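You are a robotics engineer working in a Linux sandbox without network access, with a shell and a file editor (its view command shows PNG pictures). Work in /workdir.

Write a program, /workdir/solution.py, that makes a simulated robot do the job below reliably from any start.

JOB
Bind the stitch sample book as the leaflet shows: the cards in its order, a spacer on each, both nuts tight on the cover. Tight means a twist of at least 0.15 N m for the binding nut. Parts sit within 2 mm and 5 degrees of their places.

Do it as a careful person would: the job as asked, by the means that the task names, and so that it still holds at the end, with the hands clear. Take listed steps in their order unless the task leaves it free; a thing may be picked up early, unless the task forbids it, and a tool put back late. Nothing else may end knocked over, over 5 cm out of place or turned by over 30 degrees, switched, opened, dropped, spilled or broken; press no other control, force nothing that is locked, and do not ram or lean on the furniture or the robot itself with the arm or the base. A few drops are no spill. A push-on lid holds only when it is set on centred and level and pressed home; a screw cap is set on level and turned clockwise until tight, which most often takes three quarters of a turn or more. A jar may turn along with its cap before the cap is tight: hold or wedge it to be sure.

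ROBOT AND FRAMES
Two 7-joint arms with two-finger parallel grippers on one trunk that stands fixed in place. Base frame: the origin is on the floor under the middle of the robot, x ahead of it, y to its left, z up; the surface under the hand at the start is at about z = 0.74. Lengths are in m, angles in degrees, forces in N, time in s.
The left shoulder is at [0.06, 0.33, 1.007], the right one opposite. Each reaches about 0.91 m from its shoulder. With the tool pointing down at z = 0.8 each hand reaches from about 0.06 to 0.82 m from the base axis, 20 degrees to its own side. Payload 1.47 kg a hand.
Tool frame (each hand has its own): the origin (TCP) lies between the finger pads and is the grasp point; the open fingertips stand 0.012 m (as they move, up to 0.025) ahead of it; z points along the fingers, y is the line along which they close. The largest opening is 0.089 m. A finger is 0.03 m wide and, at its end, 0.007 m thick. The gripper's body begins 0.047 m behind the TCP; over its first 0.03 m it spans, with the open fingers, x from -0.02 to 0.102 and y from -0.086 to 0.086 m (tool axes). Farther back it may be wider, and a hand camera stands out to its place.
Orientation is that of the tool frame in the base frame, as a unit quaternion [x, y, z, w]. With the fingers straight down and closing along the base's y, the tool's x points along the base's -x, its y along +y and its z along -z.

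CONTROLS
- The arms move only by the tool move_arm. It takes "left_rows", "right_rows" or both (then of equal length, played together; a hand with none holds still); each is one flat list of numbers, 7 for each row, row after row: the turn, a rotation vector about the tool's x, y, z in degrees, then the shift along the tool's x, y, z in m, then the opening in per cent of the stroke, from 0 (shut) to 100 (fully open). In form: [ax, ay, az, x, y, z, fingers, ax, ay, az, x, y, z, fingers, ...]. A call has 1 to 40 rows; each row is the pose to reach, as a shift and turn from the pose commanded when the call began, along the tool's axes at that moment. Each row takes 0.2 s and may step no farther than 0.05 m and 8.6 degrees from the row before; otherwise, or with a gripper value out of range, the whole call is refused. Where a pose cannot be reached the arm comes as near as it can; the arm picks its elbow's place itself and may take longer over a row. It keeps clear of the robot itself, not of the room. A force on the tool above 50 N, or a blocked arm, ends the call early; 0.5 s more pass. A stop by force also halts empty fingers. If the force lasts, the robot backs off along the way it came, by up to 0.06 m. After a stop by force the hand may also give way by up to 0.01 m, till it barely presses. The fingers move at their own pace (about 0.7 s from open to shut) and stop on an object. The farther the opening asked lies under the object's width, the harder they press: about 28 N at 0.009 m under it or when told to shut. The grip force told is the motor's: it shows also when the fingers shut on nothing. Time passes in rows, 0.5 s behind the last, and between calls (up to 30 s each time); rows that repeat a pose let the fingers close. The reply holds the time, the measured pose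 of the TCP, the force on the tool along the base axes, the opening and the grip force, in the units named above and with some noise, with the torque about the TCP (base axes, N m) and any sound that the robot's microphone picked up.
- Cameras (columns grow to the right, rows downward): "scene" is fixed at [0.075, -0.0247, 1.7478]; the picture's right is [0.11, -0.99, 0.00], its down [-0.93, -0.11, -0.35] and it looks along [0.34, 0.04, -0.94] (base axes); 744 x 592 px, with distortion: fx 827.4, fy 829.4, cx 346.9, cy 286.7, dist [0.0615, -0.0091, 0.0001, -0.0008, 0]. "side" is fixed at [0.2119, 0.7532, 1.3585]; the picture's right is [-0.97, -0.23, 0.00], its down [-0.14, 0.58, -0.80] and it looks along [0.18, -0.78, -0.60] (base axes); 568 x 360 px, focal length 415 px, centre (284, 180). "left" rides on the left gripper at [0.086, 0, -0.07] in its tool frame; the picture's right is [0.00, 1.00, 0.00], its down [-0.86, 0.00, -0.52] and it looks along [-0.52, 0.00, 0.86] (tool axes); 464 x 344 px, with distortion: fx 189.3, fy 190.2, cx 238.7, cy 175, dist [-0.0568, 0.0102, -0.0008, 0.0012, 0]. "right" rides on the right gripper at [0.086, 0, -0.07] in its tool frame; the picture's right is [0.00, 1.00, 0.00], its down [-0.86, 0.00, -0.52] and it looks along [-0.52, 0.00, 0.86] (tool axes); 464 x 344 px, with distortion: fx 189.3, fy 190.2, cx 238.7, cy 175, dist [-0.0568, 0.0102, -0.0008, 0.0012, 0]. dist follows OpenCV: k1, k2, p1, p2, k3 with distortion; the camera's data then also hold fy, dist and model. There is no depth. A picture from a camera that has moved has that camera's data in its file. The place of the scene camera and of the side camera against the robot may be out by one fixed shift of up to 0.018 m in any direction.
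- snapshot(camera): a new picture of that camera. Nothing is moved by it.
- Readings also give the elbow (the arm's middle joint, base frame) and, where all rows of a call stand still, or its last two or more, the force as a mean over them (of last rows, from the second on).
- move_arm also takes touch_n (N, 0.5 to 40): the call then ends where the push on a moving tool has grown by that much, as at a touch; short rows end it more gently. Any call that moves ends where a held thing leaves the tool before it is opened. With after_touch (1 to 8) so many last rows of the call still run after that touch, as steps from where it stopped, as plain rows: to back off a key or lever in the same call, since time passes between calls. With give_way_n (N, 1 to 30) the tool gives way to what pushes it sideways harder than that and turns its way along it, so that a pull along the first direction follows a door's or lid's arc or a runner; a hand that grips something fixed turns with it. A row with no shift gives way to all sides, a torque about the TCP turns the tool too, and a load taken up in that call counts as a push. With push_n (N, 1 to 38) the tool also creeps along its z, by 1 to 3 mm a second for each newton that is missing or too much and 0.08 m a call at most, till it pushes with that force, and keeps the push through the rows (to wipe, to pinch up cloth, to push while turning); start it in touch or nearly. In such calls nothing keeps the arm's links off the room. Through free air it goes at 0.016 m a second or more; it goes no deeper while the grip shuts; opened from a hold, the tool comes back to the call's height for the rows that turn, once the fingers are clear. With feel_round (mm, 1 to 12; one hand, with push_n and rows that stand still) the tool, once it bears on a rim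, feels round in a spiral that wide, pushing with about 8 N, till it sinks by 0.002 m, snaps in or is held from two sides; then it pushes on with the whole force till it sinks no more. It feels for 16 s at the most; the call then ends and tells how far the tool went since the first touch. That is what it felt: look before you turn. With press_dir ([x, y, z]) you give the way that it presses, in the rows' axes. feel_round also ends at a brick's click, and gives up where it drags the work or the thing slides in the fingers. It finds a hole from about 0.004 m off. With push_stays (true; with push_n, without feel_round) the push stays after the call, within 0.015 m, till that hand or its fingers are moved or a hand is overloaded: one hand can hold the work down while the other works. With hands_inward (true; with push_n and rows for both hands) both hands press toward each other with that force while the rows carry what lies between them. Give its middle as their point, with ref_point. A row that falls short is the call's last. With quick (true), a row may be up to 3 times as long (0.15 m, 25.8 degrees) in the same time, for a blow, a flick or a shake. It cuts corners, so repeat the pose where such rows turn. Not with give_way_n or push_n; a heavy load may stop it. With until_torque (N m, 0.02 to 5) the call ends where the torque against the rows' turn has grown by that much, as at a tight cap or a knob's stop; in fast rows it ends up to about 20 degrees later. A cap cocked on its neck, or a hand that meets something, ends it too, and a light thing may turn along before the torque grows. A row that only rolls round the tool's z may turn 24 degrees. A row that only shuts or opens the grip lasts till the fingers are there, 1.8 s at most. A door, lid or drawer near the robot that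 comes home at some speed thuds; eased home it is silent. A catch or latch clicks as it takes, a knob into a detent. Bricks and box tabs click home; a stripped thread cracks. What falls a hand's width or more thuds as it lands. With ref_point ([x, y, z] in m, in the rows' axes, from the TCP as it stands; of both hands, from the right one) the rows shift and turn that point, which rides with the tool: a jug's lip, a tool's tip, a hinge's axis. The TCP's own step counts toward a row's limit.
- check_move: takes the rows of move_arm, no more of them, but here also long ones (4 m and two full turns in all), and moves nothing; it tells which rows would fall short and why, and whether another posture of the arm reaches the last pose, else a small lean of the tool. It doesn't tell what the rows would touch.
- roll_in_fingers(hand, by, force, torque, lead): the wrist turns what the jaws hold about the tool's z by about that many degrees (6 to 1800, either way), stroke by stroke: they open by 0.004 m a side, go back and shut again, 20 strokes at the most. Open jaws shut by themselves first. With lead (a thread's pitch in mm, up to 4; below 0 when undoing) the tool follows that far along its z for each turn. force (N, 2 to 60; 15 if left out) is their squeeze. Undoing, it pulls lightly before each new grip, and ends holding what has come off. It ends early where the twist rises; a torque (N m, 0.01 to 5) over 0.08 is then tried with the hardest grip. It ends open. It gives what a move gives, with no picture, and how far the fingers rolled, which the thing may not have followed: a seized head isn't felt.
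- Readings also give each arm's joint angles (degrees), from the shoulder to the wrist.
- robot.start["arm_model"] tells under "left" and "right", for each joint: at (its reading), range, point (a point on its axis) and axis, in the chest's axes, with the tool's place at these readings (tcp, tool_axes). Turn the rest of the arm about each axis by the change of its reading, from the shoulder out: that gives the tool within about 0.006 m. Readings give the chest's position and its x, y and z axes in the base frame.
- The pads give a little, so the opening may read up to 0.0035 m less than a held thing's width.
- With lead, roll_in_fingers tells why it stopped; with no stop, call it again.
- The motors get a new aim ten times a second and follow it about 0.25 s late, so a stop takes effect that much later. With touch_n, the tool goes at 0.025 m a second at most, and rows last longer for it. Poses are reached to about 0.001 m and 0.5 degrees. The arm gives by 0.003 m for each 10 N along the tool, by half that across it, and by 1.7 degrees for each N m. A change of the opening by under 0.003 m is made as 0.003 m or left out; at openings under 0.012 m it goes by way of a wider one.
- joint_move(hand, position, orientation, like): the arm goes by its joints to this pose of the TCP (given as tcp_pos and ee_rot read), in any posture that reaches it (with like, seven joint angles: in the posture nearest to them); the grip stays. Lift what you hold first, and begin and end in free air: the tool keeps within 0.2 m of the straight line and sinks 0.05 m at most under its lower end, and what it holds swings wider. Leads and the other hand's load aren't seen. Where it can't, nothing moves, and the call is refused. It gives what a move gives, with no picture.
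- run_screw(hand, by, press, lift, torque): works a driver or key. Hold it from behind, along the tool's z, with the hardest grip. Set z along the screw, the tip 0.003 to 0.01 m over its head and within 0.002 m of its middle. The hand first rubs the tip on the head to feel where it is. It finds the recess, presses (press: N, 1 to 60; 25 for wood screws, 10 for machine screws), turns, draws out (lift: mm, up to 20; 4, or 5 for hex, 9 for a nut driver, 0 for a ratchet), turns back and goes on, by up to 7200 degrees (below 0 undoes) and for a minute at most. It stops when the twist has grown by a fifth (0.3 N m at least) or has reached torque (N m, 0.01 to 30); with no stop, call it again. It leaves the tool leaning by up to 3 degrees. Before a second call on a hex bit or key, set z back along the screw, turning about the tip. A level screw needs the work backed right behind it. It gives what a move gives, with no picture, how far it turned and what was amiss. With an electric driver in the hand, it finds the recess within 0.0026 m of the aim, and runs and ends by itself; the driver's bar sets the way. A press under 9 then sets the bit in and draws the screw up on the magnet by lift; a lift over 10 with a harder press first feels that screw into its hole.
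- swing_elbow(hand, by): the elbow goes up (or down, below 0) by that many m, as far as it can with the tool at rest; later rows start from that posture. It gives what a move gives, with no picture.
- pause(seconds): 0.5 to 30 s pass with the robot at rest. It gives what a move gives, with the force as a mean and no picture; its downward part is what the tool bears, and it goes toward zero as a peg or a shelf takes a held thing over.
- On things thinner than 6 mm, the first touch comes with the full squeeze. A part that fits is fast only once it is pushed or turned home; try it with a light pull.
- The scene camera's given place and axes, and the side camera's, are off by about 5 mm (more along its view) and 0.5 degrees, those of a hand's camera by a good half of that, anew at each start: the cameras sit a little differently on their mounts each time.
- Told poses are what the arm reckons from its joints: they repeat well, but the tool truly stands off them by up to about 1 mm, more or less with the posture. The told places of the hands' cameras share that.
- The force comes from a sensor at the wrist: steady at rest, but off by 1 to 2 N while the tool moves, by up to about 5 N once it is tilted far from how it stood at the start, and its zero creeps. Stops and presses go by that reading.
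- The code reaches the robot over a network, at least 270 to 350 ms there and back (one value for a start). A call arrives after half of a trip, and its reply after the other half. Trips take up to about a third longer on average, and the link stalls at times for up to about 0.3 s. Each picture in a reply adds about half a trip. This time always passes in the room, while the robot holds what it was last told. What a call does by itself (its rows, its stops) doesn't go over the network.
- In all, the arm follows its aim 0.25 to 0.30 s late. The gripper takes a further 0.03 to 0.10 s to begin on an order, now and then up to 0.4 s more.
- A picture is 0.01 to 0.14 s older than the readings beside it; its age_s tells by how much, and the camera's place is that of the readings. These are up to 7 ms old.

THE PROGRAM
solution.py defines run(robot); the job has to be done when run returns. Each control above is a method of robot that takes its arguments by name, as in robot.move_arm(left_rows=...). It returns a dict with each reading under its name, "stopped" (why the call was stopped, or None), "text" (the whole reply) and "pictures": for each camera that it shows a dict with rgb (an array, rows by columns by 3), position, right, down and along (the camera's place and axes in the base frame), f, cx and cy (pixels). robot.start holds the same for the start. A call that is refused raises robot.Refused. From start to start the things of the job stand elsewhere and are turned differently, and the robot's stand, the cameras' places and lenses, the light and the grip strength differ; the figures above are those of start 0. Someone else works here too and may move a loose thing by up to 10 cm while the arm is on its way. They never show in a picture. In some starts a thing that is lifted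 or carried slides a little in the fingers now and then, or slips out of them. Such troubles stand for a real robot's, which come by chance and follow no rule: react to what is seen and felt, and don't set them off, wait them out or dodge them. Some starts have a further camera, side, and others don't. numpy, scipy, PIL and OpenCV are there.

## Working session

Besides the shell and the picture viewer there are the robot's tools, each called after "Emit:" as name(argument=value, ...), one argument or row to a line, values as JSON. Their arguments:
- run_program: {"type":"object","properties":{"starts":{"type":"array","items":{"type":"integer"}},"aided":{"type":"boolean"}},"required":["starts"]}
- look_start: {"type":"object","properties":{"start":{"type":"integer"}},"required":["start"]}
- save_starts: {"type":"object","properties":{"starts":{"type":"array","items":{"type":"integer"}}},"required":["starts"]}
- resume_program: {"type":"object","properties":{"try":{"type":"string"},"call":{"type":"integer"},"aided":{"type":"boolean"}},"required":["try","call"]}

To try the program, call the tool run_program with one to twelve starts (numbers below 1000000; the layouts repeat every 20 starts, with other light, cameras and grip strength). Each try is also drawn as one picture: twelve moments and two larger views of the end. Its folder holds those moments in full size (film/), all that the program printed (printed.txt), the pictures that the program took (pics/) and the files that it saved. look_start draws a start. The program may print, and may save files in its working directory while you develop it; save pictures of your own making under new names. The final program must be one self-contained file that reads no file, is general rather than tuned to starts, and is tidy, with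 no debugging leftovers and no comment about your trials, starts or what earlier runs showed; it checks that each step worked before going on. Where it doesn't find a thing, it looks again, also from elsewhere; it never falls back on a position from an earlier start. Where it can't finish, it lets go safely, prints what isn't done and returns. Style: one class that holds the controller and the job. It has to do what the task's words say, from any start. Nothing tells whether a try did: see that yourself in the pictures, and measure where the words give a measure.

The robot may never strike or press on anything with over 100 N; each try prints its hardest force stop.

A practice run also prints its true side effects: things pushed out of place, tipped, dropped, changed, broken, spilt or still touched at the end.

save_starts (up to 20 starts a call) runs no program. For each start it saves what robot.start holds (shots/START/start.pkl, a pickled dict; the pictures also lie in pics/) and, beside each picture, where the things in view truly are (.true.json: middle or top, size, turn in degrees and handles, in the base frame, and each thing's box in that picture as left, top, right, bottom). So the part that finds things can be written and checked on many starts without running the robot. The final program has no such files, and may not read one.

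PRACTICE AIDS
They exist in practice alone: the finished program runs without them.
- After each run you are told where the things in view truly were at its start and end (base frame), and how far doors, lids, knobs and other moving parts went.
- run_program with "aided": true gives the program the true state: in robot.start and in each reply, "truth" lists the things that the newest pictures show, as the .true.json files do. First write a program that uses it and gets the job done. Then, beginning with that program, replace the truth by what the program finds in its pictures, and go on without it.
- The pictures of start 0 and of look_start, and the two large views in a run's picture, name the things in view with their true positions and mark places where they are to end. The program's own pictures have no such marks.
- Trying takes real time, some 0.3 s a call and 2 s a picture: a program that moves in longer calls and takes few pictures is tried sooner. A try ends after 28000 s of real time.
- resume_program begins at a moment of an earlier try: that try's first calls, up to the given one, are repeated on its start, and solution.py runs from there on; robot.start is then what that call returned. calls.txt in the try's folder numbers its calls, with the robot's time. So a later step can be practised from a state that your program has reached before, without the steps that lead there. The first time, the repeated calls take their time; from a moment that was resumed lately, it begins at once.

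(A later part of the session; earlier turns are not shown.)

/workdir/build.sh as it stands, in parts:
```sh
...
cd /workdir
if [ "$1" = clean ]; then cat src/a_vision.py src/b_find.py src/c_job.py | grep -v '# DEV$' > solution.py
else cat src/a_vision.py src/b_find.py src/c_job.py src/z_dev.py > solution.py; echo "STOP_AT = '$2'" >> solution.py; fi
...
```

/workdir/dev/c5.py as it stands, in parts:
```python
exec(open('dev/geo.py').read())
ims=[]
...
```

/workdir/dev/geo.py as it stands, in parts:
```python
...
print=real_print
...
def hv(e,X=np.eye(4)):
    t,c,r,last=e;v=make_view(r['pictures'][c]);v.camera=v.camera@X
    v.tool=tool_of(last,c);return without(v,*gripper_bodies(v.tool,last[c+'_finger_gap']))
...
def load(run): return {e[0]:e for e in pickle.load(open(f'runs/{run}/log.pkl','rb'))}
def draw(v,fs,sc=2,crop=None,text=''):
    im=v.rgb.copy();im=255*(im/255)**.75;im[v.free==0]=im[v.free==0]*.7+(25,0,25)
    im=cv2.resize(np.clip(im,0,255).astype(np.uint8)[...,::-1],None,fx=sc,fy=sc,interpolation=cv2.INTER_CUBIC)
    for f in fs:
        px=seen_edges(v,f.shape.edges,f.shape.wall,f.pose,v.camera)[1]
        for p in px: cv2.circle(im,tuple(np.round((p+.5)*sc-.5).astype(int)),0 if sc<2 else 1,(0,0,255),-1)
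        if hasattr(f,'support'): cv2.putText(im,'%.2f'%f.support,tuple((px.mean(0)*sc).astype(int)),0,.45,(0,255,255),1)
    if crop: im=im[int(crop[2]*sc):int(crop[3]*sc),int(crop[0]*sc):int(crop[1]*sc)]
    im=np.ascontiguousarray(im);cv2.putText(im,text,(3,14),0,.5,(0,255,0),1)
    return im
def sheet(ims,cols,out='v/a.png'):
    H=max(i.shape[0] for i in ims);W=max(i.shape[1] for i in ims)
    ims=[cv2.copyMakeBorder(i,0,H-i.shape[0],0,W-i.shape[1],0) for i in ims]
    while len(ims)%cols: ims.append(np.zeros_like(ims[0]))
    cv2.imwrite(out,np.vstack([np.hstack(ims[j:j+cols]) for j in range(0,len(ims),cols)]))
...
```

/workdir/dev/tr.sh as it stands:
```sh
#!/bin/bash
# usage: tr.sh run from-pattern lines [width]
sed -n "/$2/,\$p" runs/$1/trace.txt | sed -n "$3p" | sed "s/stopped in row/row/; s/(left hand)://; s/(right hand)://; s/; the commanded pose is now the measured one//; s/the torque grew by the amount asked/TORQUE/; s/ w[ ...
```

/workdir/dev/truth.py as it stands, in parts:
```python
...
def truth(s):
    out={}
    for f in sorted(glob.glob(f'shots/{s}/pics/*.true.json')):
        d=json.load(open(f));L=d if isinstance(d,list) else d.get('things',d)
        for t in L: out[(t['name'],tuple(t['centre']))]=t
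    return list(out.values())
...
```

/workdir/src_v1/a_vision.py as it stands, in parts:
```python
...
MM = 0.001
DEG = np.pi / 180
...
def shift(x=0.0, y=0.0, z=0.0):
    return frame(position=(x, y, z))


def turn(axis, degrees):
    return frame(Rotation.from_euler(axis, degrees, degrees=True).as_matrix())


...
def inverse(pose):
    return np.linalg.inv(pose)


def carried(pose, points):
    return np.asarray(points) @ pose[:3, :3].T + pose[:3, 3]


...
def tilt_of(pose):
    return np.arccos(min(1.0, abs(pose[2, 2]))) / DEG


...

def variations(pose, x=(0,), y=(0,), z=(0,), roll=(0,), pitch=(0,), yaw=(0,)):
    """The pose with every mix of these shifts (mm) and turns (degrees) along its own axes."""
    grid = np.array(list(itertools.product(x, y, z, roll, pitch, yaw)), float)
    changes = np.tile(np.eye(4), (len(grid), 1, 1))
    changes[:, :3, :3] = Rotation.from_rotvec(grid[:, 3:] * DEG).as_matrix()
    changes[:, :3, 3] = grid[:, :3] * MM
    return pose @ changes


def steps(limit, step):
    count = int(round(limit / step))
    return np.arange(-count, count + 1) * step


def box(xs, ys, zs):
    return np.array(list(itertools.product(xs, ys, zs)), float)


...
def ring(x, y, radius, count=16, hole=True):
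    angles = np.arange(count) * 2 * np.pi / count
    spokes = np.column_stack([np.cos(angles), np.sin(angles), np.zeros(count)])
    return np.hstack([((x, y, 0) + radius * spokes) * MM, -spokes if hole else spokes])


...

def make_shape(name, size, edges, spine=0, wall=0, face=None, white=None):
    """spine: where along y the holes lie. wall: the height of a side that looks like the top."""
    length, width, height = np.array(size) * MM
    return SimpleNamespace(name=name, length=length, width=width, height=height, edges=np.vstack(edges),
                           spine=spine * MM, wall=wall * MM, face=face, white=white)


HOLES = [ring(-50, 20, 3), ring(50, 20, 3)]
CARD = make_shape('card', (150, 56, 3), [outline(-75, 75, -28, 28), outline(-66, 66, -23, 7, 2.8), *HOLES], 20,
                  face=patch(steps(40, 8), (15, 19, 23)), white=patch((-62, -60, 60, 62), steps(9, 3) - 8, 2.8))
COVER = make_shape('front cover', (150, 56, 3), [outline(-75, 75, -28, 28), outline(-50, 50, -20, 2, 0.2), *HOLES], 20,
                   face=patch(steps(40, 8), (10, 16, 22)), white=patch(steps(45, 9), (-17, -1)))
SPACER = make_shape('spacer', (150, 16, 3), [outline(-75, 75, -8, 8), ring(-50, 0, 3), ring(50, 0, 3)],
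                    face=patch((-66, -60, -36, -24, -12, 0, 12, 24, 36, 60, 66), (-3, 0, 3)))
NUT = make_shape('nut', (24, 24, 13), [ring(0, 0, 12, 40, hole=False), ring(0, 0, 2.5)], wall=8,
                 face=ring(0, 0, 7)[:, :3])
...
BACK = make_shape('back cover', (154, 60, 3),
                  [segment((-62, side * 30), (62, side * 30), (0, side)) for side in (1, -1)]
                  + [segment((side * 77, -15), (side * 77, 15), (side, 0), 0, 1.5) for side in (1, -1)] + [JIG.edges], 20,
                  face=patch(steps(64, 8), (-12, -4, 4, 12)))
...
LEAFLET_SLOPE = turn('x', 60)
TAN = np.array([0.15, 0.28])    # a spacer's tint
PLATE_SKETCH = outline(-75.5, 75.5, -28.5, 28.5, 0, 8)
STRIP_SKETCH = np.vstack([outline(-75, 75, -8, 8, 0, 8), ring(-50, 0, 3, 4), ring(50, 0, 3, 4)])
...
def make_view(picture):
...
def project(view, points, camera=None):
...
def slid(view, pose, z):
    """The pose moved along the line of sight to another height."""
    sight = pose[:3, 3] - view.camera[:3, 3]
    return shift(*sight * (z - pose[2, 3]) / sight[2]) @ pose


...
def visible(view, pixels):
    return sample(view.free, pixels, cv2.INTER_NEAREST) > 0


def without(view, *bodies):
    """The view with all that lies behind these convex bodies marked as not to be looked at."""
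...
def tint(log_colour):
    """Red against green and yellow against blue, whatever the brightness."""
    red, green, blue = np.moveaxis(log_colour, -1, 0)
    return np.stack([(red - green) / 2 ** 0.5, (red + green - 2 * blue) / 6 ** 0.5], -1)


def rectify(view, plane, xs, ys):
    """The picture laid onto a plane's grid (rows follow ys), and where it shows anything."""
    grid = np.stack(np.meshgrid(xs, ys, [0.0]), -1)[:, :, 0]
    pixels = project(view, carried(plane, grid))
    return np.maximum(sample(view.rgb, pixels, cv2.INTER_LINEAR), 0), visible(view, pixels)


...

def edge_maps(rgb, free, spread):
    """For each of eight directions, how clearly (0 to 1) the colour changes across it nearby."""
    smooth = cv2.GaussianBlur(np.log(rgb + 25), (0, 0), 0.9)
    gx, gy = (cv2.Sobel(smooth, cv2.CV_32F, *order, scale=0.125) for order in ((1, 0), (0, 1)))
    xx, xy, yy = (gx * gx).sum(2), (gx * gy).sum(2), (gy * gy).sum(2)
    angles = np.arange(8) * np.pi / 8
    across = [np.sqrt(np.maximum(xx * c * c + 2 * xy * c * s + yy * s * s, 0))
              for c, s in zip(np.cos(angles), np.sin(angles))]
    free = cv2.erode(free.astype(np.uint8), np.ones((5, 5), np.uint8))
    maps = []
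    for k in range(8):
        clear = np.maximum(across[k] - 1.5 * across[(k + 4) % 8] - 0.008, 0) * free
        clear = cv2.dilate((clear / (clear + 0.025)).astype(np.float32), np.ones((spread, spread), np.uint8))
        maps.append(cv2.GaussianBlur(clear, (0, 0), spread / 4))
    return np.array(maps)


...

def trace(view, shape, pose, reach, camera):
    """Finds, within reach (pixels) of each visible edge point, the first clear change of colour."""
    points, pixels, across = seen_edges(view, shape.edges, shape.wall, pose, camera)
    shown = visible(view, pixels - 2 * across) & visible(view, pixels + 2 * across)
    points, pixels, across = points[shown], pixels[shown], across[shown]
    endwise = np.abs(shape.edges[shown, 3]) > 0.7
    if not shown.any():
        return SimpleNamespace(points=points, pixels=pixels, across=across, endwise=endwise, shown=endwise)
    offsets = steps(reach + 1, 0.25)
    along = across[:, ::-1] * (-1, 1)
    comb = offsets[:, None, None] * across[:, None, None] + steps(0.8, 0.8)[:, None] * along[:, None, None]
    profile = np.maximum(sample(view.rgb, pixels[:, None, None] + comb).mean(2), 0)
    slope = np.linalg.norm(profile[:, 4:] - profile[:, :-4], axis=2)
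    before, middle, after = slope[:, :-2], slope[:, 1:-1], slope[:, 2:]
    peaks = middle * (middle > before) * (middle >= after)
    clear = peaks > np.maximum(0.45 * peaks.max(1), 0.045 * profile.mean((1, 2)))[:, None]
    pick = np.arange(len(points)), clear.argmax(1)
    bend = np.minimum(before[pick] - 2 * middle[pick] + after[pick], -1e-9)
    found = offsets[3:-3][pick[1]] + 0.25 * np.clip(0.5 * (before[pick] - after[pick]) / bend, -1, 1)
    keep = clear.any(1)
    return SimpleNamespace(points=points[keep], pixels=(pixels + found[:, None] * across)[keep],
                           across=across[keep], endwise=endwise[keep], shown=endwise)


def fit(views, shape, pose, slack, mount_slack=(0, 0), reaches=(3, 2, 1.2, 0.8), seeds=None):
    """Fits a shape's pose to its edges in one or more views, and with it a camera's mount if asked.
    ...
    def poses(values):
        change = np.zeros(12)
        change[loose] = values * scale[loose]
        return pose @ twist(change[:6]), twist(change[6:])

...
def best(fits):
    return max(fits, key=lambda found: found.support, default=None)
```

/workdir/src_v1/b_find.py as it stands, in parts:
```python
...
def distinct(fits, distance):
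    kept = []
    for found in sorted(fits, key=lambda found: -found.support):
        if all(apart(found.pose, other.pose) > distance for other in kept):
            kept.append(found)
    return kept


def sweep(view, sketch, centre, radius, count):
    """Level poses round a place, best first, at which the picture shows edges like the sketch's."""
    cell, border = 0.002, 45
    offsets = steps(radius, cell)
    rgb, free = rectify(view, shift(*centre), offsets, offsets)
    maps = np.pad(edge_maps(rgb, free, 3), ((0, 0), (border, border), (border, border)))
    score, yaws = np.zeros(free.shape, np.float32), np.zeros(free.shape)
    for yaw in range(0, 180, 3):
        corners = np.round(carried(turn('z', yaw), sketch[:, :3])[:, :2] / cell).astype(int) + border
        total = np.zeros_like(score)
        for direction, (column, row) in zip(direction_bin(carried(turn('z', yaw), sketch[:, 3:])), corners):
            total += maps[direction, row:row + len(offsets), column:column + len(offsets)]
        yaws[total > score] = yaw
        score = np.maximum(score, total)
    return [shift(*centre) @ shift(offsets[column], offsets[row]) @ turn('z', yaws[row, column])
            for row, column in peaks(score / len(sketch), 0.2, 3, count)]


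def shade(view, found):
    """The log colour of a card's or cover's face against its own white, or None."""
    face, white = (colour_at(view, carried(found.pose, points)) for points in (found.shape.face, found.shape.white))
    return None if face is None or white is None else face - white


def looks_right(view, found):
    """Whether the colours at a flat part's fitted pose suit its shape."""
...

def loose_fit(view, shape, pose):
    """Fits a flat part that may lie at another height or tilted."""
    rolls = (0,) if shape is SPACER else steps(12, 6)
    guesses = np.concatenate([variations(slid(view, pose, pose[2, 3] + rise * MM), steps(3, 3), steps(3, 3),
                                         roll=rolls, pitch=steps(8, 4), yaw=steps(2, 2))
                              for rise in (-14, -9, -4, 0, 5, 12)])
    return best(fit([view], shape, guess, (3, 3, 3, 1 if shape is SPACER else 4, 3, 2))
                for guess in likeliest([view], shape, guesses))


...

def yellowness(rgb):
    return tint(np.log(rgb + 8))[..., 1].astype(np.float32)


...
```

```bash
cd /workdir && dev/tr.sh 012_start4 'DROPPED' '1,30' 190; echo; dev/tr.sh 012_start9 'STAGE ready' '8,75' 175
```

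```text
DROPPED spacer carry ([0.397, -0.152, 0.759], 40.0, 0)
 #59 PIC 18 scene
 #60 t136 r n14 (0.3039 -0.2917 0.8373) y131 j-70 e[0.2 0.3 -0.0 | -0.20 -0.16 0.09] F(0.3 0.2 -0.3) Tz0.00 g44.5/0 
 #61 PIC 19 right
 #62 t138 r n4 (0.3419 -0.2586 0.8369) y131 j-64 e[0.2 0.7 0.4 | -0.20 -0.16 0.09] F(0.1 -0.1 0) Tz0.00 g44.5/0 
 #63 PIC 20 right
inspect nut [323.2 -276.2 752.1 | 10.12 4.93 30.09] ((0.74 [289.1 -330.6 758.3 | 48.73 -0.48 -0.20] 48.74) (0.7 [329.2 -268.9 760.5 | 6.45 3.15 0.28] 7.182))
 #64 t142 r n5 (0.3284 -0.2685 0.7988) y116 j-50 e[0.2 -0.5 -0.4 | -0.04 0.16 -0.01] F(0.1 0.2 0) Tz0.00 g40.5/0 
 #65 t144 r n6 (0.3291 -0.2682 0.7783) y116 j-50 e[0.2 0.2 0.1 | 0.06 0.10 -0.10] F(0 0.1 -0.1) Tz0.01 g40.5/0 t4 
 #66 t146 r n2 (0.3291 -0.2683 0.7785) y116 j-50 e[0.1 0.2 -0.1 | -0.04 0.16 -0.10] F(0 0.1 -0.1) Tz0.00 g18.5/0 
 #67 t147 r n2 (0.3291 -0.2683 0.7785) y116 j-50 e[0.0 0.1 -0.1 | -0.03 0.13 -0.08] F(-0.3 0.1 -0.1) Tz0.01 g36.5/0 
 #68 t149 r n6 (0.3288 -0.2681 0.8373) y116 j-51 e[0.4 -0.1 -0.0 | -0.02 0.10 -0.07] F(0.4 0.3 -0.2) Tz0.00 g36.5/0 
 #69 t150 r n3 (0.3061 -0.2792 0.8372) y116 j-53 e[0.4 -0.3 0.1 | -0.04 0.16 -0.10] F(0.3 0.2 0.1) Tz0.01 g44.5/0 
 #70 PIC 21 right
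 #71 t153 r n4 (0.3521 -0.2576 0.8373) y116 j-50 e[-0.5 0.5 -0.0 | 0.06 0.10 -0.10] F(0.3 0.2 -0.2) Tz0.00 g44.5/0 
 #72 PIC 22 right
inspect nut [329.2 -268.9 760.5 | 6.45 3.15 0.28] ((0.72 [303.3 -323.5 765.1 | 44.65 -2.58 -1.07] 44.72) (0.5 [309.8 -218.6 756.5 | 9.53 -14.98 -119.17] 14.7))
 #73 t156 r n7 (0.2995 -0.2412 0.8374) y152 j-80 e[-0.3 0.2 -0.1 | -0.03 -0.11 0.13] F(0.4 0 -0.4) Tz0.00 g44.5/0 
 #74 PIC 23 right
 #75 t159 r n4 (0.3216 -0.1963 0.8372) y152 j-73 e[0.8 0.2 0.1 | 0.08 -0.14 0.13] F(0.1 -0.1 -0.1) Tz0.01 g44.5/0 
 #76 PIC 24 right
inspect nut [309.8 -218.6 756.5 | 9.53 -14.98 -119.17] ((0.83 [309.5 -218.3 759.2 | 5.71 -2.15 179.58] 3.89))
 #77 t163 r n12 (0.3087 -0.2183 0.7967) y90 j-14 e[-0.1 -0.5 0.4 | 0.08 -0.24 -0.16] F(0.4 0.1 0.2) Tz0.01 g40.5/0 
 #78 t165 r n5 (0.3093 -0.2182 0.7766) y90 j-13 e[-0.0 0.1 0.5 | 0.08 -0.24 -0.16] F(0.4 0.2 -0.2) Tz0.00 g40.5/0 t4 
 #79 t167 r n2 (0.3051 -0.2178 0.7763) y90 j-14 e[0.4 -4.1 0.8 | 0.81 0.00 -0.49] F(-7.2 -0.7 0) Tz0.10 g22.5/11 
 #80 t170 r n7 (0.3086 -0.2183 0.8369) y90 j-16 e[-0.2 0.2 0.4 | -0.00 0.00 0.02] F(0.5 0 -0.4) Tz0.00 g22.5/11 
 #81 t172 r n7 (0.4893 -0.1388 0.8371) y90 j-21 e[-0.6 1.0 0.2 | -0.08 -0.24 -0.16] F(0.5 -0.2 -0.5) Tz0.01 g22.5/11 
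 #82 t173 r n2 (0.4891 -0.1389 0.8371) y90 j-21 e[-0.6 0.6 0.1 | -0.06 -0.19 -0.13] F(0.3 -0.1 -0.1) Tz0.01 g36.0/0 
Traceback (most recent call last):
 File "solution.py", line 1405, in run

 #30 t88 r n6 (0.3974 -0.3253 0.7735) y-90 j46 e[-0.1 -0.2 0.0 | 0.19 -0.12 0.13] F(0.1 0 -0.3) Tz0.01 g76.4/0 t4 
 #31 t90 r n2 (0.3974 -0.3254 0.7735) y-90 j46 e[-0.0 -0.2 0.0 | 0.19 -0.12 0.13] F(-0.1 -0.2 0) Tz0.01 g56.0/14 
 #32 t92 r n7 (0.3971 -0.3255 0.8365) y-90 j51 e[0.1 0.2 0.3 | 0.07 -0.02 0.11] F(0.2 0.3 -0.1) Tz0.00 g56.0/14 
 #33 t95 r n12 (0.5115 -0.1273 0.8364) y-90 j77 e[-0.9 -1.6 0.4 | -0.08 0.16 0.11] F(0.3 -0.2 -0.1) Tz-0.01 g49.2/0 row 7 the held thing left the tool 
 #34 PIC 9 right
held card 0.28 [-2.0 0.5 -2.6 | -0.22 -0.20 0.55] [511.8 -125.4 818.2 | -0.57 -0.06 -89.72]
 #35 t97 r n3 (0.5115 -0.1273 0.8364) y-90 j77 e[-0.7 -1.2 0.4 | 0.10 -0.03 0.01] F(0.2 -0.1 0.3) Tz0.00 g49.2/0 
 #36 t98 r n2 (0.5115 -0.1273 0.8364) y-90 j77 e[-0.5 -1.0 0.3 | 0.08 -0.03 0.01] F(-0.2 -0.1 0.1) Tz0.00 g68.4/0 
 #37 t104 r n23 (0.5111 -0.1456 0.8911) y76 j-77 e[0.5 0.7 -0.1 | -0.06 0.10 -0.15] F(0.3 -0.3 0) Tz0.01 g68.4/0 
 #38 t105 r n4 (0.5112 -0.1473 0.8956) y90 j-92 e[0.1 0.9 0.0 | 0.24 0.10 0.03] F(0.3 -0.4 -0.4) Tz0.01 g68.4/0 
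 #39 PIC 10 right
 #40 PIC 11 scene
 #41 t110 r n5 (0.5137 -0.2293 0.9453) y90 j-88 e[0.5 0.3 0.4 | 0.23 0.09 0.11] F(0.4 -0.2 0.1) Tz0.01 g68.4/0 
 #42 PIC 12 right
 #43 t113 r n6 (0.4807 -0.1638 0.8368) y88 j-83 e[-0.2 -0.1 -0.0 | 0.08 -0.20 0.01] F(-0.6 -0.3 0) Tz-0.01 g76.4/0 
 #44 PIC 13 right
inspect card [480.7 -163.5 757.9 | 0.22 0.35 -91.78] ((0.98 [480.9 -165.5 760.6 | 6.36 6.27 -92.52] 7.991))
 #45 t116 r n5 (0.4808 -0.1706 0.7991) y87 j-98 e[0.3 0.0 0.3 | -0.21 -0.28 0.22] F(0.7 -0.1 -0.3) Tz0.00 g76.0/0 
 #46 t118 r n5 (0.4812 -0.1679 0.7794) y87 j-101 e[0.3 0.3 0.2 | -0.21 -0.28 0.22] F(0.4 -0.4 -0.1) Tz0.01 g76.0/0 t4 
 #47 t120 r n2 (0.4816 -0.1681 0.7805) y87 j-101 e[0.3 0.7 -0.9 | 0.20 -0.05 0.25] F(0.1 -0.7 2.2) Tz0.01 g50.4/1 
 #48 t121 r n2 (0.4816 -0.1682 0.7796) y87 j-102 e[-0.0 0.6 0.1 | 0.28 0.04 -0.28] F(0.7 -0.1 -0.6) Tz0.02 g68.4/0 
 #49 t123 r n6 (0.4812 -0.1679 0.8363) y87 j-90 e[0.2 0.1 0.5 | -0.03 -0.05 -0.16] F(0.4 -0.3 0) Tz0.00 g68.4/0 
 #50 t129 r n23 (0.4813 -0.1691 0.837) y-78 j58 e[0.9 -0.2 -0.3 | 0.01 -0.14 0.25] F(0.3 -0.2 -0.2) Tz0.00 g76.4/0 
 #51 t130 r n4 (0.4807 -0.1683 0.8363) y-93 j70 e[0.2 0.1 0.5 | 0.02 -0.03 -0.01] F(0.4 -0.2 -0.1) Tz0.02 g76.4/0 
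 #52 PIC 14 right
inspect card [480.9 -165.5 760.6 | 6.36 6.27 -92.52] ((1 [483.0 -167.2 759.7 | 6.25 6.33 -93.04] 7.951))
 #53 t133 r n4 (0.4825 -0.1726 0.7983) y-93 j66 e[0.0 0.4 0.1 | 0.20 -0.17 -0.13] F(0.4 -0.3 0.2) Tz0.01 g76.4/0 
 #54 t135 r n5 (0.4837 -0.1695 0.7789) y-93 j65 e[-0.4 -0.7 -0.3 | 0.20 -0.17 -0.13] F(0.6 -0.3 0.1) Tz0.01 g76.4/0 t4 
 #55 t137 r n2 (0.483 -0.1702 0.7782) y-93 j65 e[0.4 -0.1 0.3 | -0.02 0.25 -0.03] F(0.1 -0.4 -0.2) Tz-0.01 g56.0/14 
 #56 t139 r n6 (0.4831 -0.1697 0.8366) y-93 j70 e[-0.2 -0.1 0.2 | -0.02 0.04 -0.03] F(0.2 -0.5 -0.4) Tz0.00 g56.0/13 
 #57 t140 r n7 (0.5318 -0.0882 0.8365) y-91 j82 e[-0.2 -0.2 0.3 | 0.08 0.21 -0.16] F(0 0 0.4) Tz0.00 g49.6/0 row 3 the held thing left the tool 
 #58 PIC 15 right
held card 0.27 [-1.6 -1.1 -1.0 | 0.26 1.15 0.63] [530.7 -85.2 816.9 | 3.39 2.89 -90.51]
 #59 t142 r n3 (0.5317 -0.0883 0.8362) y-91 j82 e[-0.0 -0.1 0.6 | -0.01 0.09 -0.04] F(0.1 -0.4 -0.2) Tz0.00 g49.6/0 
 #60 t144 r n2 (0.5317 -0.0883 0.8362) y-91 j82 e[-0.0 -0.1 0.5 | -0.01 0.07 -0.03] F(0.2 -0.4 -0.4) Tz0.00 g68.4/0 
 #61 t149 r n23 (0.5318 -0.1045 0.8915) y76 j-75 e[0.7 0.1 -0.5 | -0.18 -0.24 -0.24] F(0.5 -0.3 -0.5) Tz0.02 g68.4/0 
 #62 t151 r n4 (0.5317 -0.1062 0.8958) y90 j-90 e[0.3 0.1 -0.1 | -0.16 -0.14 -0.02] F(0.4 -0.2 -0.5) Tz0.01 g68.4/0 
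 #63 PIC 16 right
 #64 t154 r n4 (0.5219 -0.1202 0.8366) y87 j-86 e[0.0 -0.2 0.2 | 0.18 0.22 -0.27] F(0.3 -0.1 -0.4) Tz0.00 g76.4/0 
 #65 PIC 17 right
inspect card [520.2 -119.5 757.1 | -3.13 6.34 -92.68] ((1 [520.3 -119.1 757.5 | -3.62 7.06 -92.66] 7.097))
 #66 t157 r n5 (0.5247 -0.121 0.7966) y87 j-89 e[-0.3 -0.2 -0.3 | 0.14 -0.01 -0.27] F(0.4 0.1 -0.8) Tz0.00 g76.4/0 
 #67 t159 r n6 (0.5216 -0.1201 0.776) y87 j-90 e[-0.3 -0.9 0.5 | 0.14 -0.17 -0.26] F(0.5 -0.2 -0.4) Tz0.00 g76.4/0 t4 
 #68 t161 r n2 (0.5228 -0.1197 0.7785) y87 j-90 e[0.2 0.0 -2.1 | -0.19 0.19 0.19] F(0.2 0 2.1) Tz0.01 g50.4/1 row 2 the held thing left the tool 
 #69 t162 r n2 (0.5224 -0.1198 0.7789) y87 j-90 e[0.1 -0.4 -2.0 | -0.31 0.15 0.15] F(0.2 0.1 -0.6) Tz0.00 g68.4/0 
 #70 t164 r n6 (0.5224 -0.1203 0.8378) y87 j-86 e[-0.5 -0.2 -1.0 | -0.25 0.12 0.12] F(0.3 0.1 -0.6) Tz0.00 g68.0/0 
 #71 t166 r n3 (0.5224 -0.1203 0.8378) y87 j-86 e[-0.4 -0.2 -1.0 | -0.35 0.19 0.19] F(0.5 0 -0.6) Tz0.00 g76.4/0 
 #72 PIC 18 right
inspect card [520.3 -119.1 757.5 | -3.62 7.06 -92.66] ((0.99 [528.6 -118.4 756.6 | -3.47 4.05 -96.45] 4.728))
 #73 t169 r n5 (0.5314 -0.1187 0.7927) y84 j-84 e[0.1 -0.2 -0.7 | -0.08 0.20 -0.11] F(0.3 -0.1 0.1) Tz0.00 g76.0/0 
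 #74 t171 r n6 (0.5298 -0.1185 0.7725) y83 j-86 e[0.1 -0.2 -0.4 | -0.08 0.20 -0.11] F(-0.1 -0.3 -0.4) Tz0.00 g76.0/0 t4 
 #75 t173 r n2 (0.5315 -0.1185 0.7745) y84 j-86 e[0.3 1.4 -2.5 | -0.41 0.22 -0.11] F(0.7 0.2 2.6) Tz-0.02 g56.0/14 
 #76 t175 r n7 (0.5298 -0.1183 0.8362) y84 j-82 e[0.2 -0.4 0.6 | 0.32 0.14 -0.09] F(0.1 -0.1 -0.6) Tz0.00 g48.0/0 row 6 the held thing left the tool 
 #77 t176 r n2 (0.5294 -0.1181 0.8365) y84 j-82 e[0.3 -0.8 0.2 | 0.26 0.12 0.02] F(-0.1 0.4 -0.7) Tz0.01 g68.4/0 
 #78 t178 r n3 (0.5295 -0.1181 0.8365) y84 j-82 e[0.3 -0.5 0.3 | 0.21 0.09 0.01] F(-0.2 0.5 -0.8) Tz0.01 g68.4/0 
 #79 t179 r n3 (0.5295 -0.1181 0.8365) y83 j-82 e[0.5 -0.4 0.3 | 0.24 0.19 -0.02] F(0 0.2 -0.8) Tz0.01 g76.4/0 
 #80 PIC 19 right
inspect card [528.6 -118.4 756.6 | -3.47 4.05 -96.45] ((0.99 [532.8 -119.1 757.4 | 3.98 -9.02 -96.22] 8.736))
 #81 t182 r n6 (0.527 -0.117 0.7955) y83 j-79 e[-0.4 -0.4 0.5 | 0.12 0.16 -0.24] F(0.1 0 0.1) Tz0.00 g76.4/0 
 #82 t184 r n5 (0.5305 -0.1176 0.7757) y83 j-81 e[0.4 0.2 0.6 | 0.11 0.01 -0.34] F(-0.2 -0.1 0.3) Tz0.00 g76.4/0 t4 
 #83 t186 r n2 (0.5301 -0.1166 0.7777) y83 j-80 e[1.2 0.0 -1.5 | -0.37 -0.00 0.17] F(-1.7 0.6 4.3) Tz0.00 g48.4/3 
 #84 t188 r n2 (0.5299 -0.1166 0.7781) y83 j-80 e[0.9 -0.1 -1.6 | -0.22 -0.09 0.13] F(0.1 -0.1 0.2) Tz0.00 g68.4/0 
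 #85 t190 r n6 (0.5301 -0.1176 0.8355) y83 j-76 e[-0.1 -0.2 1.3 | -0.17 -0.07 0.10] F(0.2 0.2 0.4) Tz0.00 g68.4/0 
 #86 t192 r n3 (0.53 -0.1184 0.836) y83 j-77 e[-0.5 -0.2 0.8 | 0.22 0.20 0.25] F(0.1 0.3 0.7) Tz-0.01 g76.4/0 
 #87 PIC 20 right
inspect card [532.8 -119.1 757.4 | 3.98 -9.02 -96.22] ((0.99 [536.6 -118.8 757.1 | 5.33 -10.06 -96.31] 10.08))
 #88 t195 r n5 (0.5302 -0.1171 0.7953) y83 j-80 e[-0.6 0.0 0.3 | 0.23 0.03 -0.00] F(-0.3 0 0.6) Tz0.00 g76.4/0 
 #89 t196 r n5 (0.5336 -0.1176 0.7756) y83 j-81 e[0.1 0.1 0.3 | 0.16 0.11 0.01] F(0 0.1 0.3) Tz0.00 g76.4/0 t4 
```

```bash
cd /workdir && python3 - <<'E'
p='src/a_vision.py';s=open(p).read()
old=s[s.index('def edge_maps'):s.index('def trace(')]
new='''def edge_maps(rgb, free, spread, colour=None):
    """For each of sixteen directions, how clearly (0 to 1) the colour changes across it nearby.
    Where a tint is given, only those edges count that lead off something of that tint."""
    smooth = cv2.GaussianBlur(np.log(rgb + 25), (0, 0), 0.9)
    gx, gy = (cv2.Sobel(smooth, cv2.CV_32F, *order, scale=0.125) for order in ((1, 0), (0, 1)))
    xx, xy, yy = (gx * gx).sum(2), (gx * gy).sum(2), (gy * gy).sum(2)
    ways = [(np.cos(angle), np.sin(angle)) for angle in np.arange(16) * np.pi / 8]
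    across = [np.sqrt(np.maximum(xx * c * c + 2 * xy * c * s + yy * s * s, 0)) for c, s in ways[:8]]
    free = cv2.erode(free.astype(np.uint8), np.ones((5, 5), np.uint8))
    if colour is not None:
        off = np.linalg.norm(tint(np.log(cv2.GaussianBlur(rgb, (0, 0), 0.7) + 4)) - colour, axis=-1)
        alike = np.clip((0.33 - off) / 0.15, 0, 1).astype(np.float32)
    maps = []
    for k, (c, s) in enumerate(ways[:8 if colour is None else 16]):
        clear = np.maximum(across[k % 8] - 1.5 * across[(k + 4) % 8] - 0.008, 0) * free
        clear = (clear / (clear + 0.025)).astype(np.float32)
        if colour is not None:
            clear *= cv2.warpAffine(alike, np.array([[1, 0, 1.8 * c], [0, 1, 1.8 * s]]), alike.shape[::-1])
        maps.append(cv2.GaussianBlur(cv2.dilate(clear, np.ones((spread, spread), np.uint8)), (0, 0), spread / 4))
    return np.array(maps * (16 // len(maps)))


def direction_bin(directions):
    return np.round(np.arctan2(directions[..., 1], directions[..., 0]) / (np.pi / 8)).astype(int) % 16


def seen_edges(view, shape, edges, poses, camera):
    """Edge points for one pose or a stack of them: in the part's frame, as pixels, and the
    unit direction in the picture that leads off the face. Seen from below, the underside counts."""
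    axes = np.swapaxes(poses[..., :3, :3], -1, -2)
    points, normals = edges[:, :3], edges[:, 3:]
    eye = np.swapaxes(axes @ (camera[:3, 3] - poses[..., :3, 3])[..., None], -1, -2)
    points = points - (eye[..., 2:] < 0) * np.array([0, 0, shape.height])
    if shape.wall:
        facing = ((eye - points) * normals).sum(-1) > 0
        points = points - (facing & ((points * normals).sum(-1) > 0))[..., None] * np.array([0, 0, shape.wall])
    places = points @ axes + poses[..., None, :3, 3]
    pixels = project(view, places, camera)
    along = project(view, places + 1e-4 * np.cross((0, 0, 1), normals) @ axes, camera) - pixels
    across = along[..., ::-1] * (-1, 1) / (np.linalg.norm(along, axis=-1, keepdims=True) + 1e-12)
    side = ((project(view, places + 1e-4 * normals @ axes, camera) - pixels) * across).sum(-1, keepdims=True)
    return points, pixels, np.where(side < 0, -across, across)


def agreement(views, shape, poses, spread):
    """For each of many poses, how well (0 to 1) the shape's edges agree with the pictures."""
    edges = shape.edges[::max(1, len(shape.edges) // 60)]
    scores = np.zeros(len(poses))
    for view in views:
        key = spread, shape.colour is None
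        if key not in view.maps:
            view.maps[key] = edge_maps(view.rgb, view.free, spread, shape.colour)
        for first in range(0, len(poses), 2000):
            _, pixels, across = seen_edges(view, shape, edges, poses[first:first + 2000], view.camera)
            column, row = np.moveaxis(np.clip(np.round(pixels), 0, np.array(view.free.shape[::-1]) - 1).astype(int), -1, 0)
            hits = view.maps[key][direction_bin(across), row, column].sum(1)
            scores[first:first + 2000] += hits / np.maximum(view.free[row, column].sum(1), 0.6 * len(edges))
    return scores / len(views)


def likeliest(views, shape, poses, count=3, spread=3):
    return poses[np.argsort(-agreement(views, shape, poses, spread))[:count]]


'''
s=s.replace(old,new)
s=s.replace("seen_edges(view, shape.edges, shape.wall, pose, camera)","seen_edges(view, shape, shape.edges, pose, camera)")
s=s.replace("def make_shape(name, size, edges, spine=0, wall=0, face=None, white=None):","def make_shape(name, size, edges, spine=0, wall=0, face=None, white=None, colour=None):")
s=s.replace("face=face, white=white)","face=face, white=white, colour=colour)")
s=s.replace("TAN = np.array([0.15, 0.28])    # a spacer's tint\n","")
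s=s.replace("HOLES = [ring(-50, 20, 3), ring(50, 20, 3)]","TAN = np.array([0.15, 0.28])    # a spacer's tint\nHOLES = [ring(-50, 20, 3), ring(50, 20, 3)]")
s=s.replace("36, 60, 66), (-3, 0, 3)))","36, 60, 66), (-3, 0, 3)), colour=TAN)")
s=s.replace('''def variations(pose,''','''def changed(poses, changes):
    """Poses after shifts (mm) and turns (degrees) along their own axes, a row of six numbers each."""
    moves = np.tile(np.eye(4), (len(changes), 1, 1))
    moves[:, :3, :3] = Rotation.from_rotvec(changes[:, 3:] * DEG).as_matrix()
    moves[:, :3, 3] = changes[:, :3] * MM
    return poses @ moves


def variations(pose,''')
old=s[s.index('    """The pose with every mix'):s.index('def steps(')]
s=s.replace(old,'''    """The pose with every mix of these changes."""
    return changed(pose, np.array(list(itertools.product(x, y, z, roll, pitch, yaw)), float))


''')
open(p,'w').write(s)
p='dev/geo.py';s=open(p).read()
s=s.replace("seen_edges(v,f.shape.edges,f.shape.wall,f.pose,v.camera)","seen_edges(v,f.shape,f.shape.edges,f.pose,v.camera)")
open(p,'w').write(s)
E
cat > dev/drops.py <<'E'
import glob,re
def samples(pattern='012*'):
    out=[]
    for f in sorted(glob.glob(f'runs/{pattern}/drops.pkl')):
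        run=f.split('/')[1];L=load(run);S=pickle.load(open(f'runs/{run}/state_ready.pkl','rb'))
        for d in pickle.load(open(f,'rb')):
            d=SimpleNamespace(**d,run=run,S=S);d.shape=next(s for s in(CARD,COVER,SPACER,NUT) if s.name==d.shape)
            d.far=[mv(L[i],S) for i in d.far];d.near=[mv(L[i],S) for i in d.near];out.append(d)
    return out
def mv(e,S):
    v=hv(e,S['arms'][e[1]].mount) if e[1]!='scene' else make_view(e[2]['pictures']['scene'])
    v.id=e[0];v.truth=e[2].get('truth')
    return without(v,carried(S['leaflet'],box(steps(0.215,0.043),np.linspace(0.006,0.31,9),(0,))))
def extra():
    out=[]
    for run,shape,ids,c,tilt in (('008_start14',CARD,(9,11),None,9),('008_start17',SPACER,(15,19),None,0),('009_start3',SPACER,(41,42),(0.571,0.011,.77),0),('009_start5',SPACER,(46,47),(0.33,-0.077,0.754),70),
            ('012_start11',CARD,(16,17),(0.56,0.092,0.754),0)):
        L=load(run);S=pickle.load(open(f'runs/{run}/state_ready.pkl','rb'));vs=[mv(L[i],S) for i in ids]
        out.append(SimpleNamespace(run=run,S=S,shape=shape,colour=None,far=vs,near=[],place=shift(*(c or vs[0].tool[:3,3])),truth=dict(centre=c or (0,0,0),yaw=0,tilt=tilt)))
    return out
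E
python3 - <<'E'
exec(open('/workdir/dev/geo.py').read());exec(open('dev/drops.py').read())
D=[d for d in samples() if d.shape is not NUT]
ims=[]
for k,d in enumerate(D):
    v=d.far[0];c=project(v,d.truth['centre']);x,y=np.clip(c,110,(354,234)).astype(int)
    ims.append(draw(v,[],1.25,(x-110,x+110,y-110,y+110),f"{k} {d.shape.name} {d.truth['tilt']} d{np.linalg.norm(d.truth['centre'][:2]-d.place[:2,3])*1e3:.0f}"))
sheet(ims,5)
E
```

```text
(no output)
```

View /workdir/v/a.png

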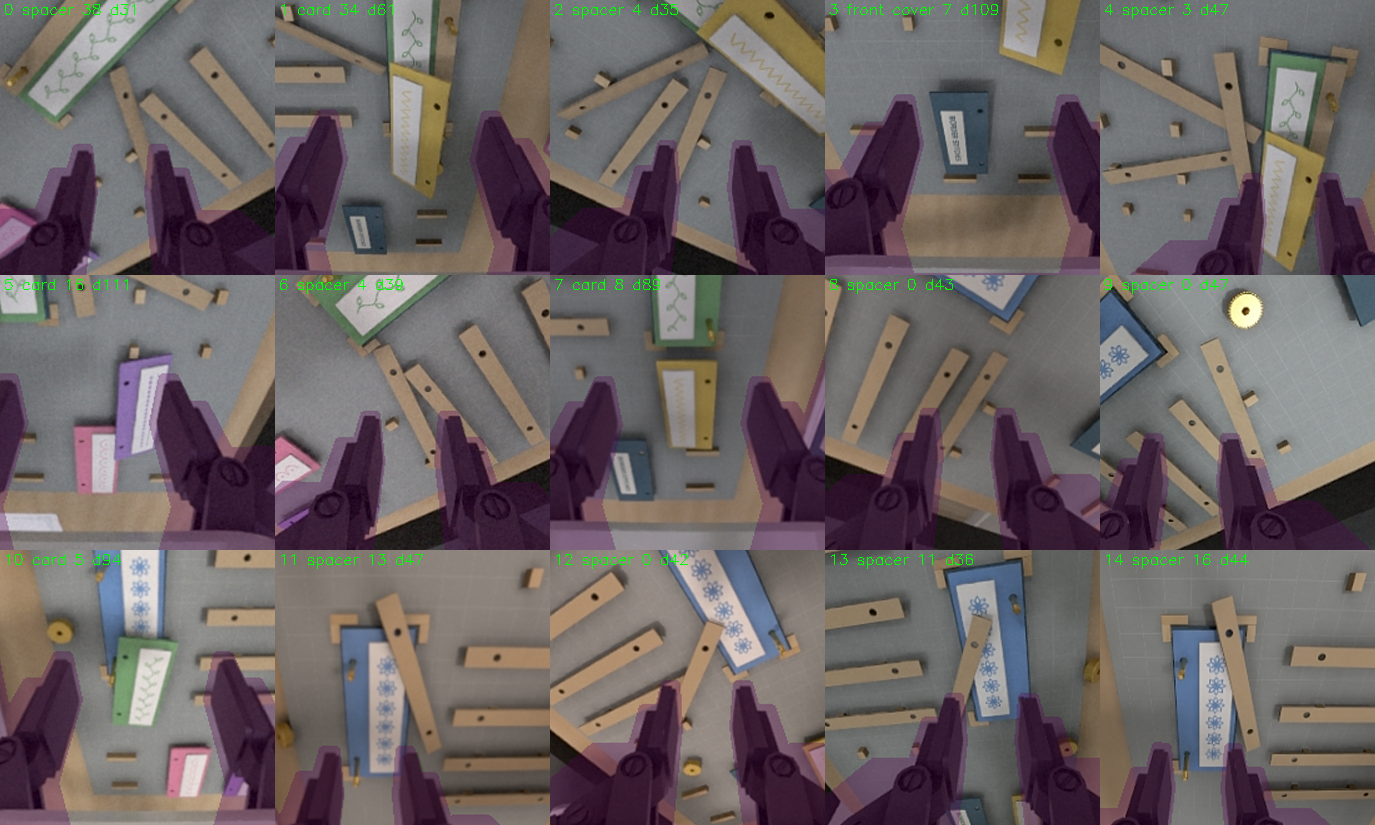

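```bash
cd /workdir && python3 - <<'E'
p='src/b_find.py';s=open(p).read()
s=s.replace('''def sweep(view, sketch, centre, radius, count):
    """Level poses round a place, best first, at which the picture shows edges like the sketch's."""
    cell, border = 0.002, 45
    offsets = steps(radius, cell)
    rgb, free = rectify(view, shift(*centre), offsets, offsets)
    maps = np.pad(edge_maps(rgb, free, 3), ((0, 0), (border, border), (border, border)))
''','''def sweep(view, shape, centre, radius, count):
    """Level poses round a place, best first, at which the picture shows an outline like the shape's."""
    cell, border, sketch = 0.002, 45, STRIP_SKETCH if shape is SPACER else PLATE_SKETCH
    offsets = steps(radius + shape.length / 2, cell)
    rgb, free = rectify(view, shift(*centre), offsets, offsets)
    maps = np.pad(edge_maps(rgb, free, 3, shape.colour), ((0, 0), (border, border), (border, border)))
''')
old=s[s.index('def loose_fit'):s.index('def yellowness')]
new='''def tilted_fit(views, shape, pose):
    """Fits a flat part that the first view shows near a level pose, however high and tilted it lies."""
    chance, count = np.random.default_rng(0), 3000
    changes = chance.normal(0, (10, 3, 0, 7, 7, 3), (count, 6))
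    changes[::3, 3] = chance.uniform(-1, 1, count // 3) * (90 if shape is SPACER else 50)
    poses = changed(np.array([slid(views[0], pose, pose[2, 3] + rise * MM) for rise in chance.triangular(-14, -4, 40, count)]),
                    changes)
    if shape is not SPACER:
        poses[::2] = poses[::2] @ turn('z', 180)
    for spread, reach in ((5, 1), (5, 0.7), (3, 0.5), (3, 0.35), (3, 0.2)):
        poses = likeliest(views, shape, poses, 24, spread)
        changes = chance.normal(0, (8, 3, 4, 24 if shape is SPACER else 8, 4, 2), (720, 6))
        poses = np.concatenate([poses, changed(np.tile(poses, (30, 1, 1)), reach * changes)])
    found = best(fit(views, shape, guess, (3, 3, 3, 6, 3, 2)) for guess in likeliest(views, shape, poses, 8)[::7])
    if shape is SPACER and found.pose[2, 2] < 0:
        found.pose = found.pose @ shift(z=-shape.height) @ turn('x', 180)
    return found


def level_fit(view, shapes, pose):
    options = [fit([view], shape, pose @ turn('z', half), (3, 3, 4, 0.5, 0.5, 2))
               for shape in shapes for half in ((0,) if shape.white is None else (0, 180))]
    return best(option for option in options if looks_right(view, option))


def find_flat(views, shape, centre, radius, count, tilted=False):
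    """The flat parts of a shape that lie within a radius of a place, best first; level ones only, unless asked."""
    fits = []
    for first, view in enumerate(views):
        for pose in sweep(view, shape, centre, radius, count):
            if tilted:
                found = tilted_fit(views[first:] + views[:first], shape, pose)
            else:
                found = level_fit(view, (shape,), pose)
            if found and found.support > (0.3 if tilted else 0.65 if shape is BACK else 0.74) and looks_right(view, found):
                found.tint = tint(shade(view, found)) if shape is CARD else None
                fits.append(found)
    return distinct(fits, 0.012)


'''
s=s.replace(old,new)
open(p,'w').write(s)
E
cat > dev/s1.py <<'E'
exec(open('/workdir/dev/geo.py').read());exec(open('dev/drops.py').read())
D=[d for d in samples() if d.shape is not NUT]+extra()
which=sys.argv[1];ims=[]
def roll_of(p): return np.arcsin(np.clip(p[2,1],-1,1))/DEG
for k,d in enumerate(D):
    if len(sys.argv)>2 and str(k) not in sys.argv[2:]: continue
    vs=getattr(d,which)
    if not vs: continue
    t0=time.time();c=d.place[:3,3] if which=='far' else np.array(d.truth['centre'])
    fs=find_flat(vs,d.shape,(c[0],c[1],0.757),0.13 if which=='far' else 0.05,6 if which=='far' else 4,True)
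    T=np.array(d.truth['centre'])
    allt=[t for v in vs for t in (v.truth or [])]
    def tag(f):
        m=carried(f.pose,(0,0,-0.0015));e=(m-T)*1e3
        if np.linalg.norm(e)<9: return '*%.2f e(%.0f %.0f %.1f) tilt %.0f r%.0f*'%(f.support,*e,tilt_of(f.pose),roll_of(f.pose))
        if any(np.linalg.norm(m-t['centre'])<0.008 for t in allt): return 'o%.2f'%f.support
        return 'X%.2f'%f.support+('' if allt else '(%.0f %.0f %.0f t%.0f)'%(*m*1e3,tilt_of(f.pose)))
    print(k,d.shape.name,d.truth['tilt'],'%.0fs'%(time.time()-t0),' '.join(tag(f) for f in fs))
    ims+=[draw(v,fs,1,None,str(k)) for v in vs]
if len(sys.argv)>2: sheet(ims,3)
E
(python3 dev/s1.py far > /tmp/far.txt &  python3 dev/s1.py near > /tmp/near.txt; wait); cat /tmp/far.txt; echo; cat /tmp/near.txt
```

```text
0 spacer 38 9s o0.98 o0.95 o0.88 *0.72 e(-1 1 0.4) tilt 34 r-34*
1 card 34 8s *0.89 e(0 0 -0.6) tilt 35 r35* o0.53 X0.42
2 spacer 4 9s o1.00 *0.97 e(-0 0 1.2) tilt 4 r1* X0.80 o0.75
3 front cover 7 8s *0.94 e(-1 1 2.0) tilt 6 r0*
4 spacer 3 9s *0.93 e(-1 -0 0.9) tilt 4 r-3* o0.88 o0.78 o0.45
5 card 16 8s *0.90 e(-1 -0 -0.4) tilt 16 r16* o0.69
6 spacer 4 8s o1.00 o0.99 o0.99 *0.99 e(-0 -1 1.4) tilt 4 r1* X0.82
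7 card 8 8s o0.93 *0.82 e(-0 2 -0.7) tilt 8 r5*
8 spacer 0 9s o1.00 o0.99 o0.98 *0.98 e(-0 1 1.5) tilt 1 r1* o0.96
9 spacer 0 9s o0.99 *0.96 e(1 -0 1.5) tilt 2 r-2* o0.95 X0.76
10 card 5 9s *0.83 e(-0 -0 0.6) tilt 6 r1* o0.71
11 spacer 13 9s o0.92 o0.92 *0.85 e(-0 -0 1.3) tilt 13 r-12* o0.44
12 spacer 0 8s o1.00 o1.00 *0.99 e(-1 1 1.5) tilt 1 r-1* X0.61 o0.51
13 spacer 11 9s o1.00 o1.00 o0.99 o0.98 *0.92 e(-1 2 1.4) tilt 12 r-11*
14 spacer 16 8s o1.00 o0.95 *0.94 e(-1 -0 -0.7) tilt 16 r-15* o0.93 o0.80
15 card 9 4s X0.99(543 -250 757 t8)
16 spacer 0 4s X1.00(480 114 756 t3) X1.00(481 59 757 t1) X1.00(480 169 756 t1) X0.70(645 59 755 t5) X0.66(477 1 748 t5)
17 spacer 0 4s X0.96(430 9 757 t0) *0.89 e(3 -1 7.3) tilt 2 r-1* X0.74(650 49 767 t64) X0.48(449 13 748 t61)
18 spacer 70 4s X1.00(205 -30 756 t59) X0.87(206 -135 758 t59) X0.76(234 -49 803 t59) X0.75(227 -101 792 t59) X0.69(242 -87 817 t59) X0.63(242 -127 817 t59) *0.62 e(3 -0 -0.7) tilt 86 r-86* X0.59(228 -165 795 t59)
19 card 0 4s o0.99 o0.56 o0.52 X0.32

0 spacer 38 7s o0.99 o0.98 *0.81 e(-1 0 0.8) tilt 38 r-38*
1 card 34 6s *0.91 e(1 0 -0.6) tilt 35 r35*
2 spacer 4 7s o0.99 *0.94 e(0 -0 1.6) tilt 4 r0* o0.90
3 front cover 7 5s *0.84 e(-0 0 0.9) tilt 6 r0* X0.43
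4 spacer 3 6s *0.99 e(-0 -0 0.6) tilt 3 r-2* o0.89 o0.82
5 card 16 6s *0.89 e(-1 -1 -1.0) tilt 17 r17* o0.80 X0.38 X0.30
6 spacer 4 7s o1.00 o0.99 *0.96 e(-0 -1 1.3) tilt 4 r-1*
7 card 8 6s *0.96 e(-0 1 -1.1) tilt 8 r5* X0.42 X0.32
8 spacer 0 7s o1.00 *1.00 e(-0 1 1.9) tilt 0 r0* o0.95
9 spacer 0 7s o0.98 o0.98 *0.93 e(1 -0 1.6) tilt 1 r-1*
10 card 5 6s *0.87 e(-1 -0 0.2) tilt 6 r2*
11 spacer 13 6s o0.96 *0.90 e(-0 -1 1.7) tilt 14 r-13* X0.66 X0.35 X0.32
12 spacer 0 6s o0.98 *0.88 e(-1 1 1.6) tilt 0 r-0* X0.63
13 spacer 11 6s o1.00 o0.99 o0.98 *0.88 e(-1 1 1.4) tilt 12 r-11*
14 spacer 16 6s o1.00 *0.98 e(-1 -0 -0.5) tilt 17 r-16*
```

```bash
cd /workdir && python3 - <<'E'
p='src/a_vision.py';s=open(p).read()
s=s.replace('''    shown = visible(view, pixels - 2 * across) & visible(view, pixels + 2 * across)
''','''    eye = carried(inverse(pose), camera[:3, 3])
    edge_on = abs(eye[2]) < 0.2 * np.hypot(eye[1], eye[2])
    shown = visible(view, pixels - 2 * across) & visible(view, pixels + 2 * across) & ~edge_on
''')
open(p,'w').write(s)
s=open('dev/s1.py').read()
s=s.replace("print(k,d.shape.name,d.truth['tilt'],'%.0fs'%(time.time()-t0),' '.join(tag(f) for f in fs))","print(k,d.shape.name,d.truth['tilt'],'%.0fs'%(time.time()-t0),' '.join(tag(f)+'/%.2f'%agreement(vs,d.shape,f.pose[None],1)[0] for f in fs))")
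s=s.replace("ims+=[draw(v,fs,1,None,str(k)) for v in vs]","ims+=[draw(v,[f for f in fs if tag(f)[0]!='o'],1,None,str(k)) for v in vs[:2]]").replace("sheet(ims,3)","sheet(ims,4)")
open('dev/s1.py','w').write(s)
E
python3 dev/s1.py far 2 6 9 16 17 18
```

```text
2 spacer 4 9s o1.00/0.84 *0.97 e(-0 0 1.2) tilt 4 r1*/0.79 o0.75/0.74
6 spacer 4 8s o1.00/0.82 o0.99/0.81 o0.99/0.82 *0.99 e(-0 -1 1.4) tilt 4 r1*/0.76
9 spacer 0 8s o0.99/0.78 *0.96 e(1 -0 1.5) tilt 2 r-2*/0.76 o0.95/0.78
16 spacer 0 4s X1.00(480 114 756 t3)/0.87 X1.00(481 59 757 t1)/0.87 X1.00(480 169 756 t1)/0.66 X0.70(645 59 755 t5)/0.38 X0.66(477 1 748 t5)/0.45
17 spacer 0 4s X0.96(430 9 757 t0)/0.84 *0.89 e(3 -1 7.3) tilt 2 r-1*/0.72 X0.35(449 12 748 t35)/0.34
18 spacer 70 4s X0.82(207 -142 760 t59)/0.61
```

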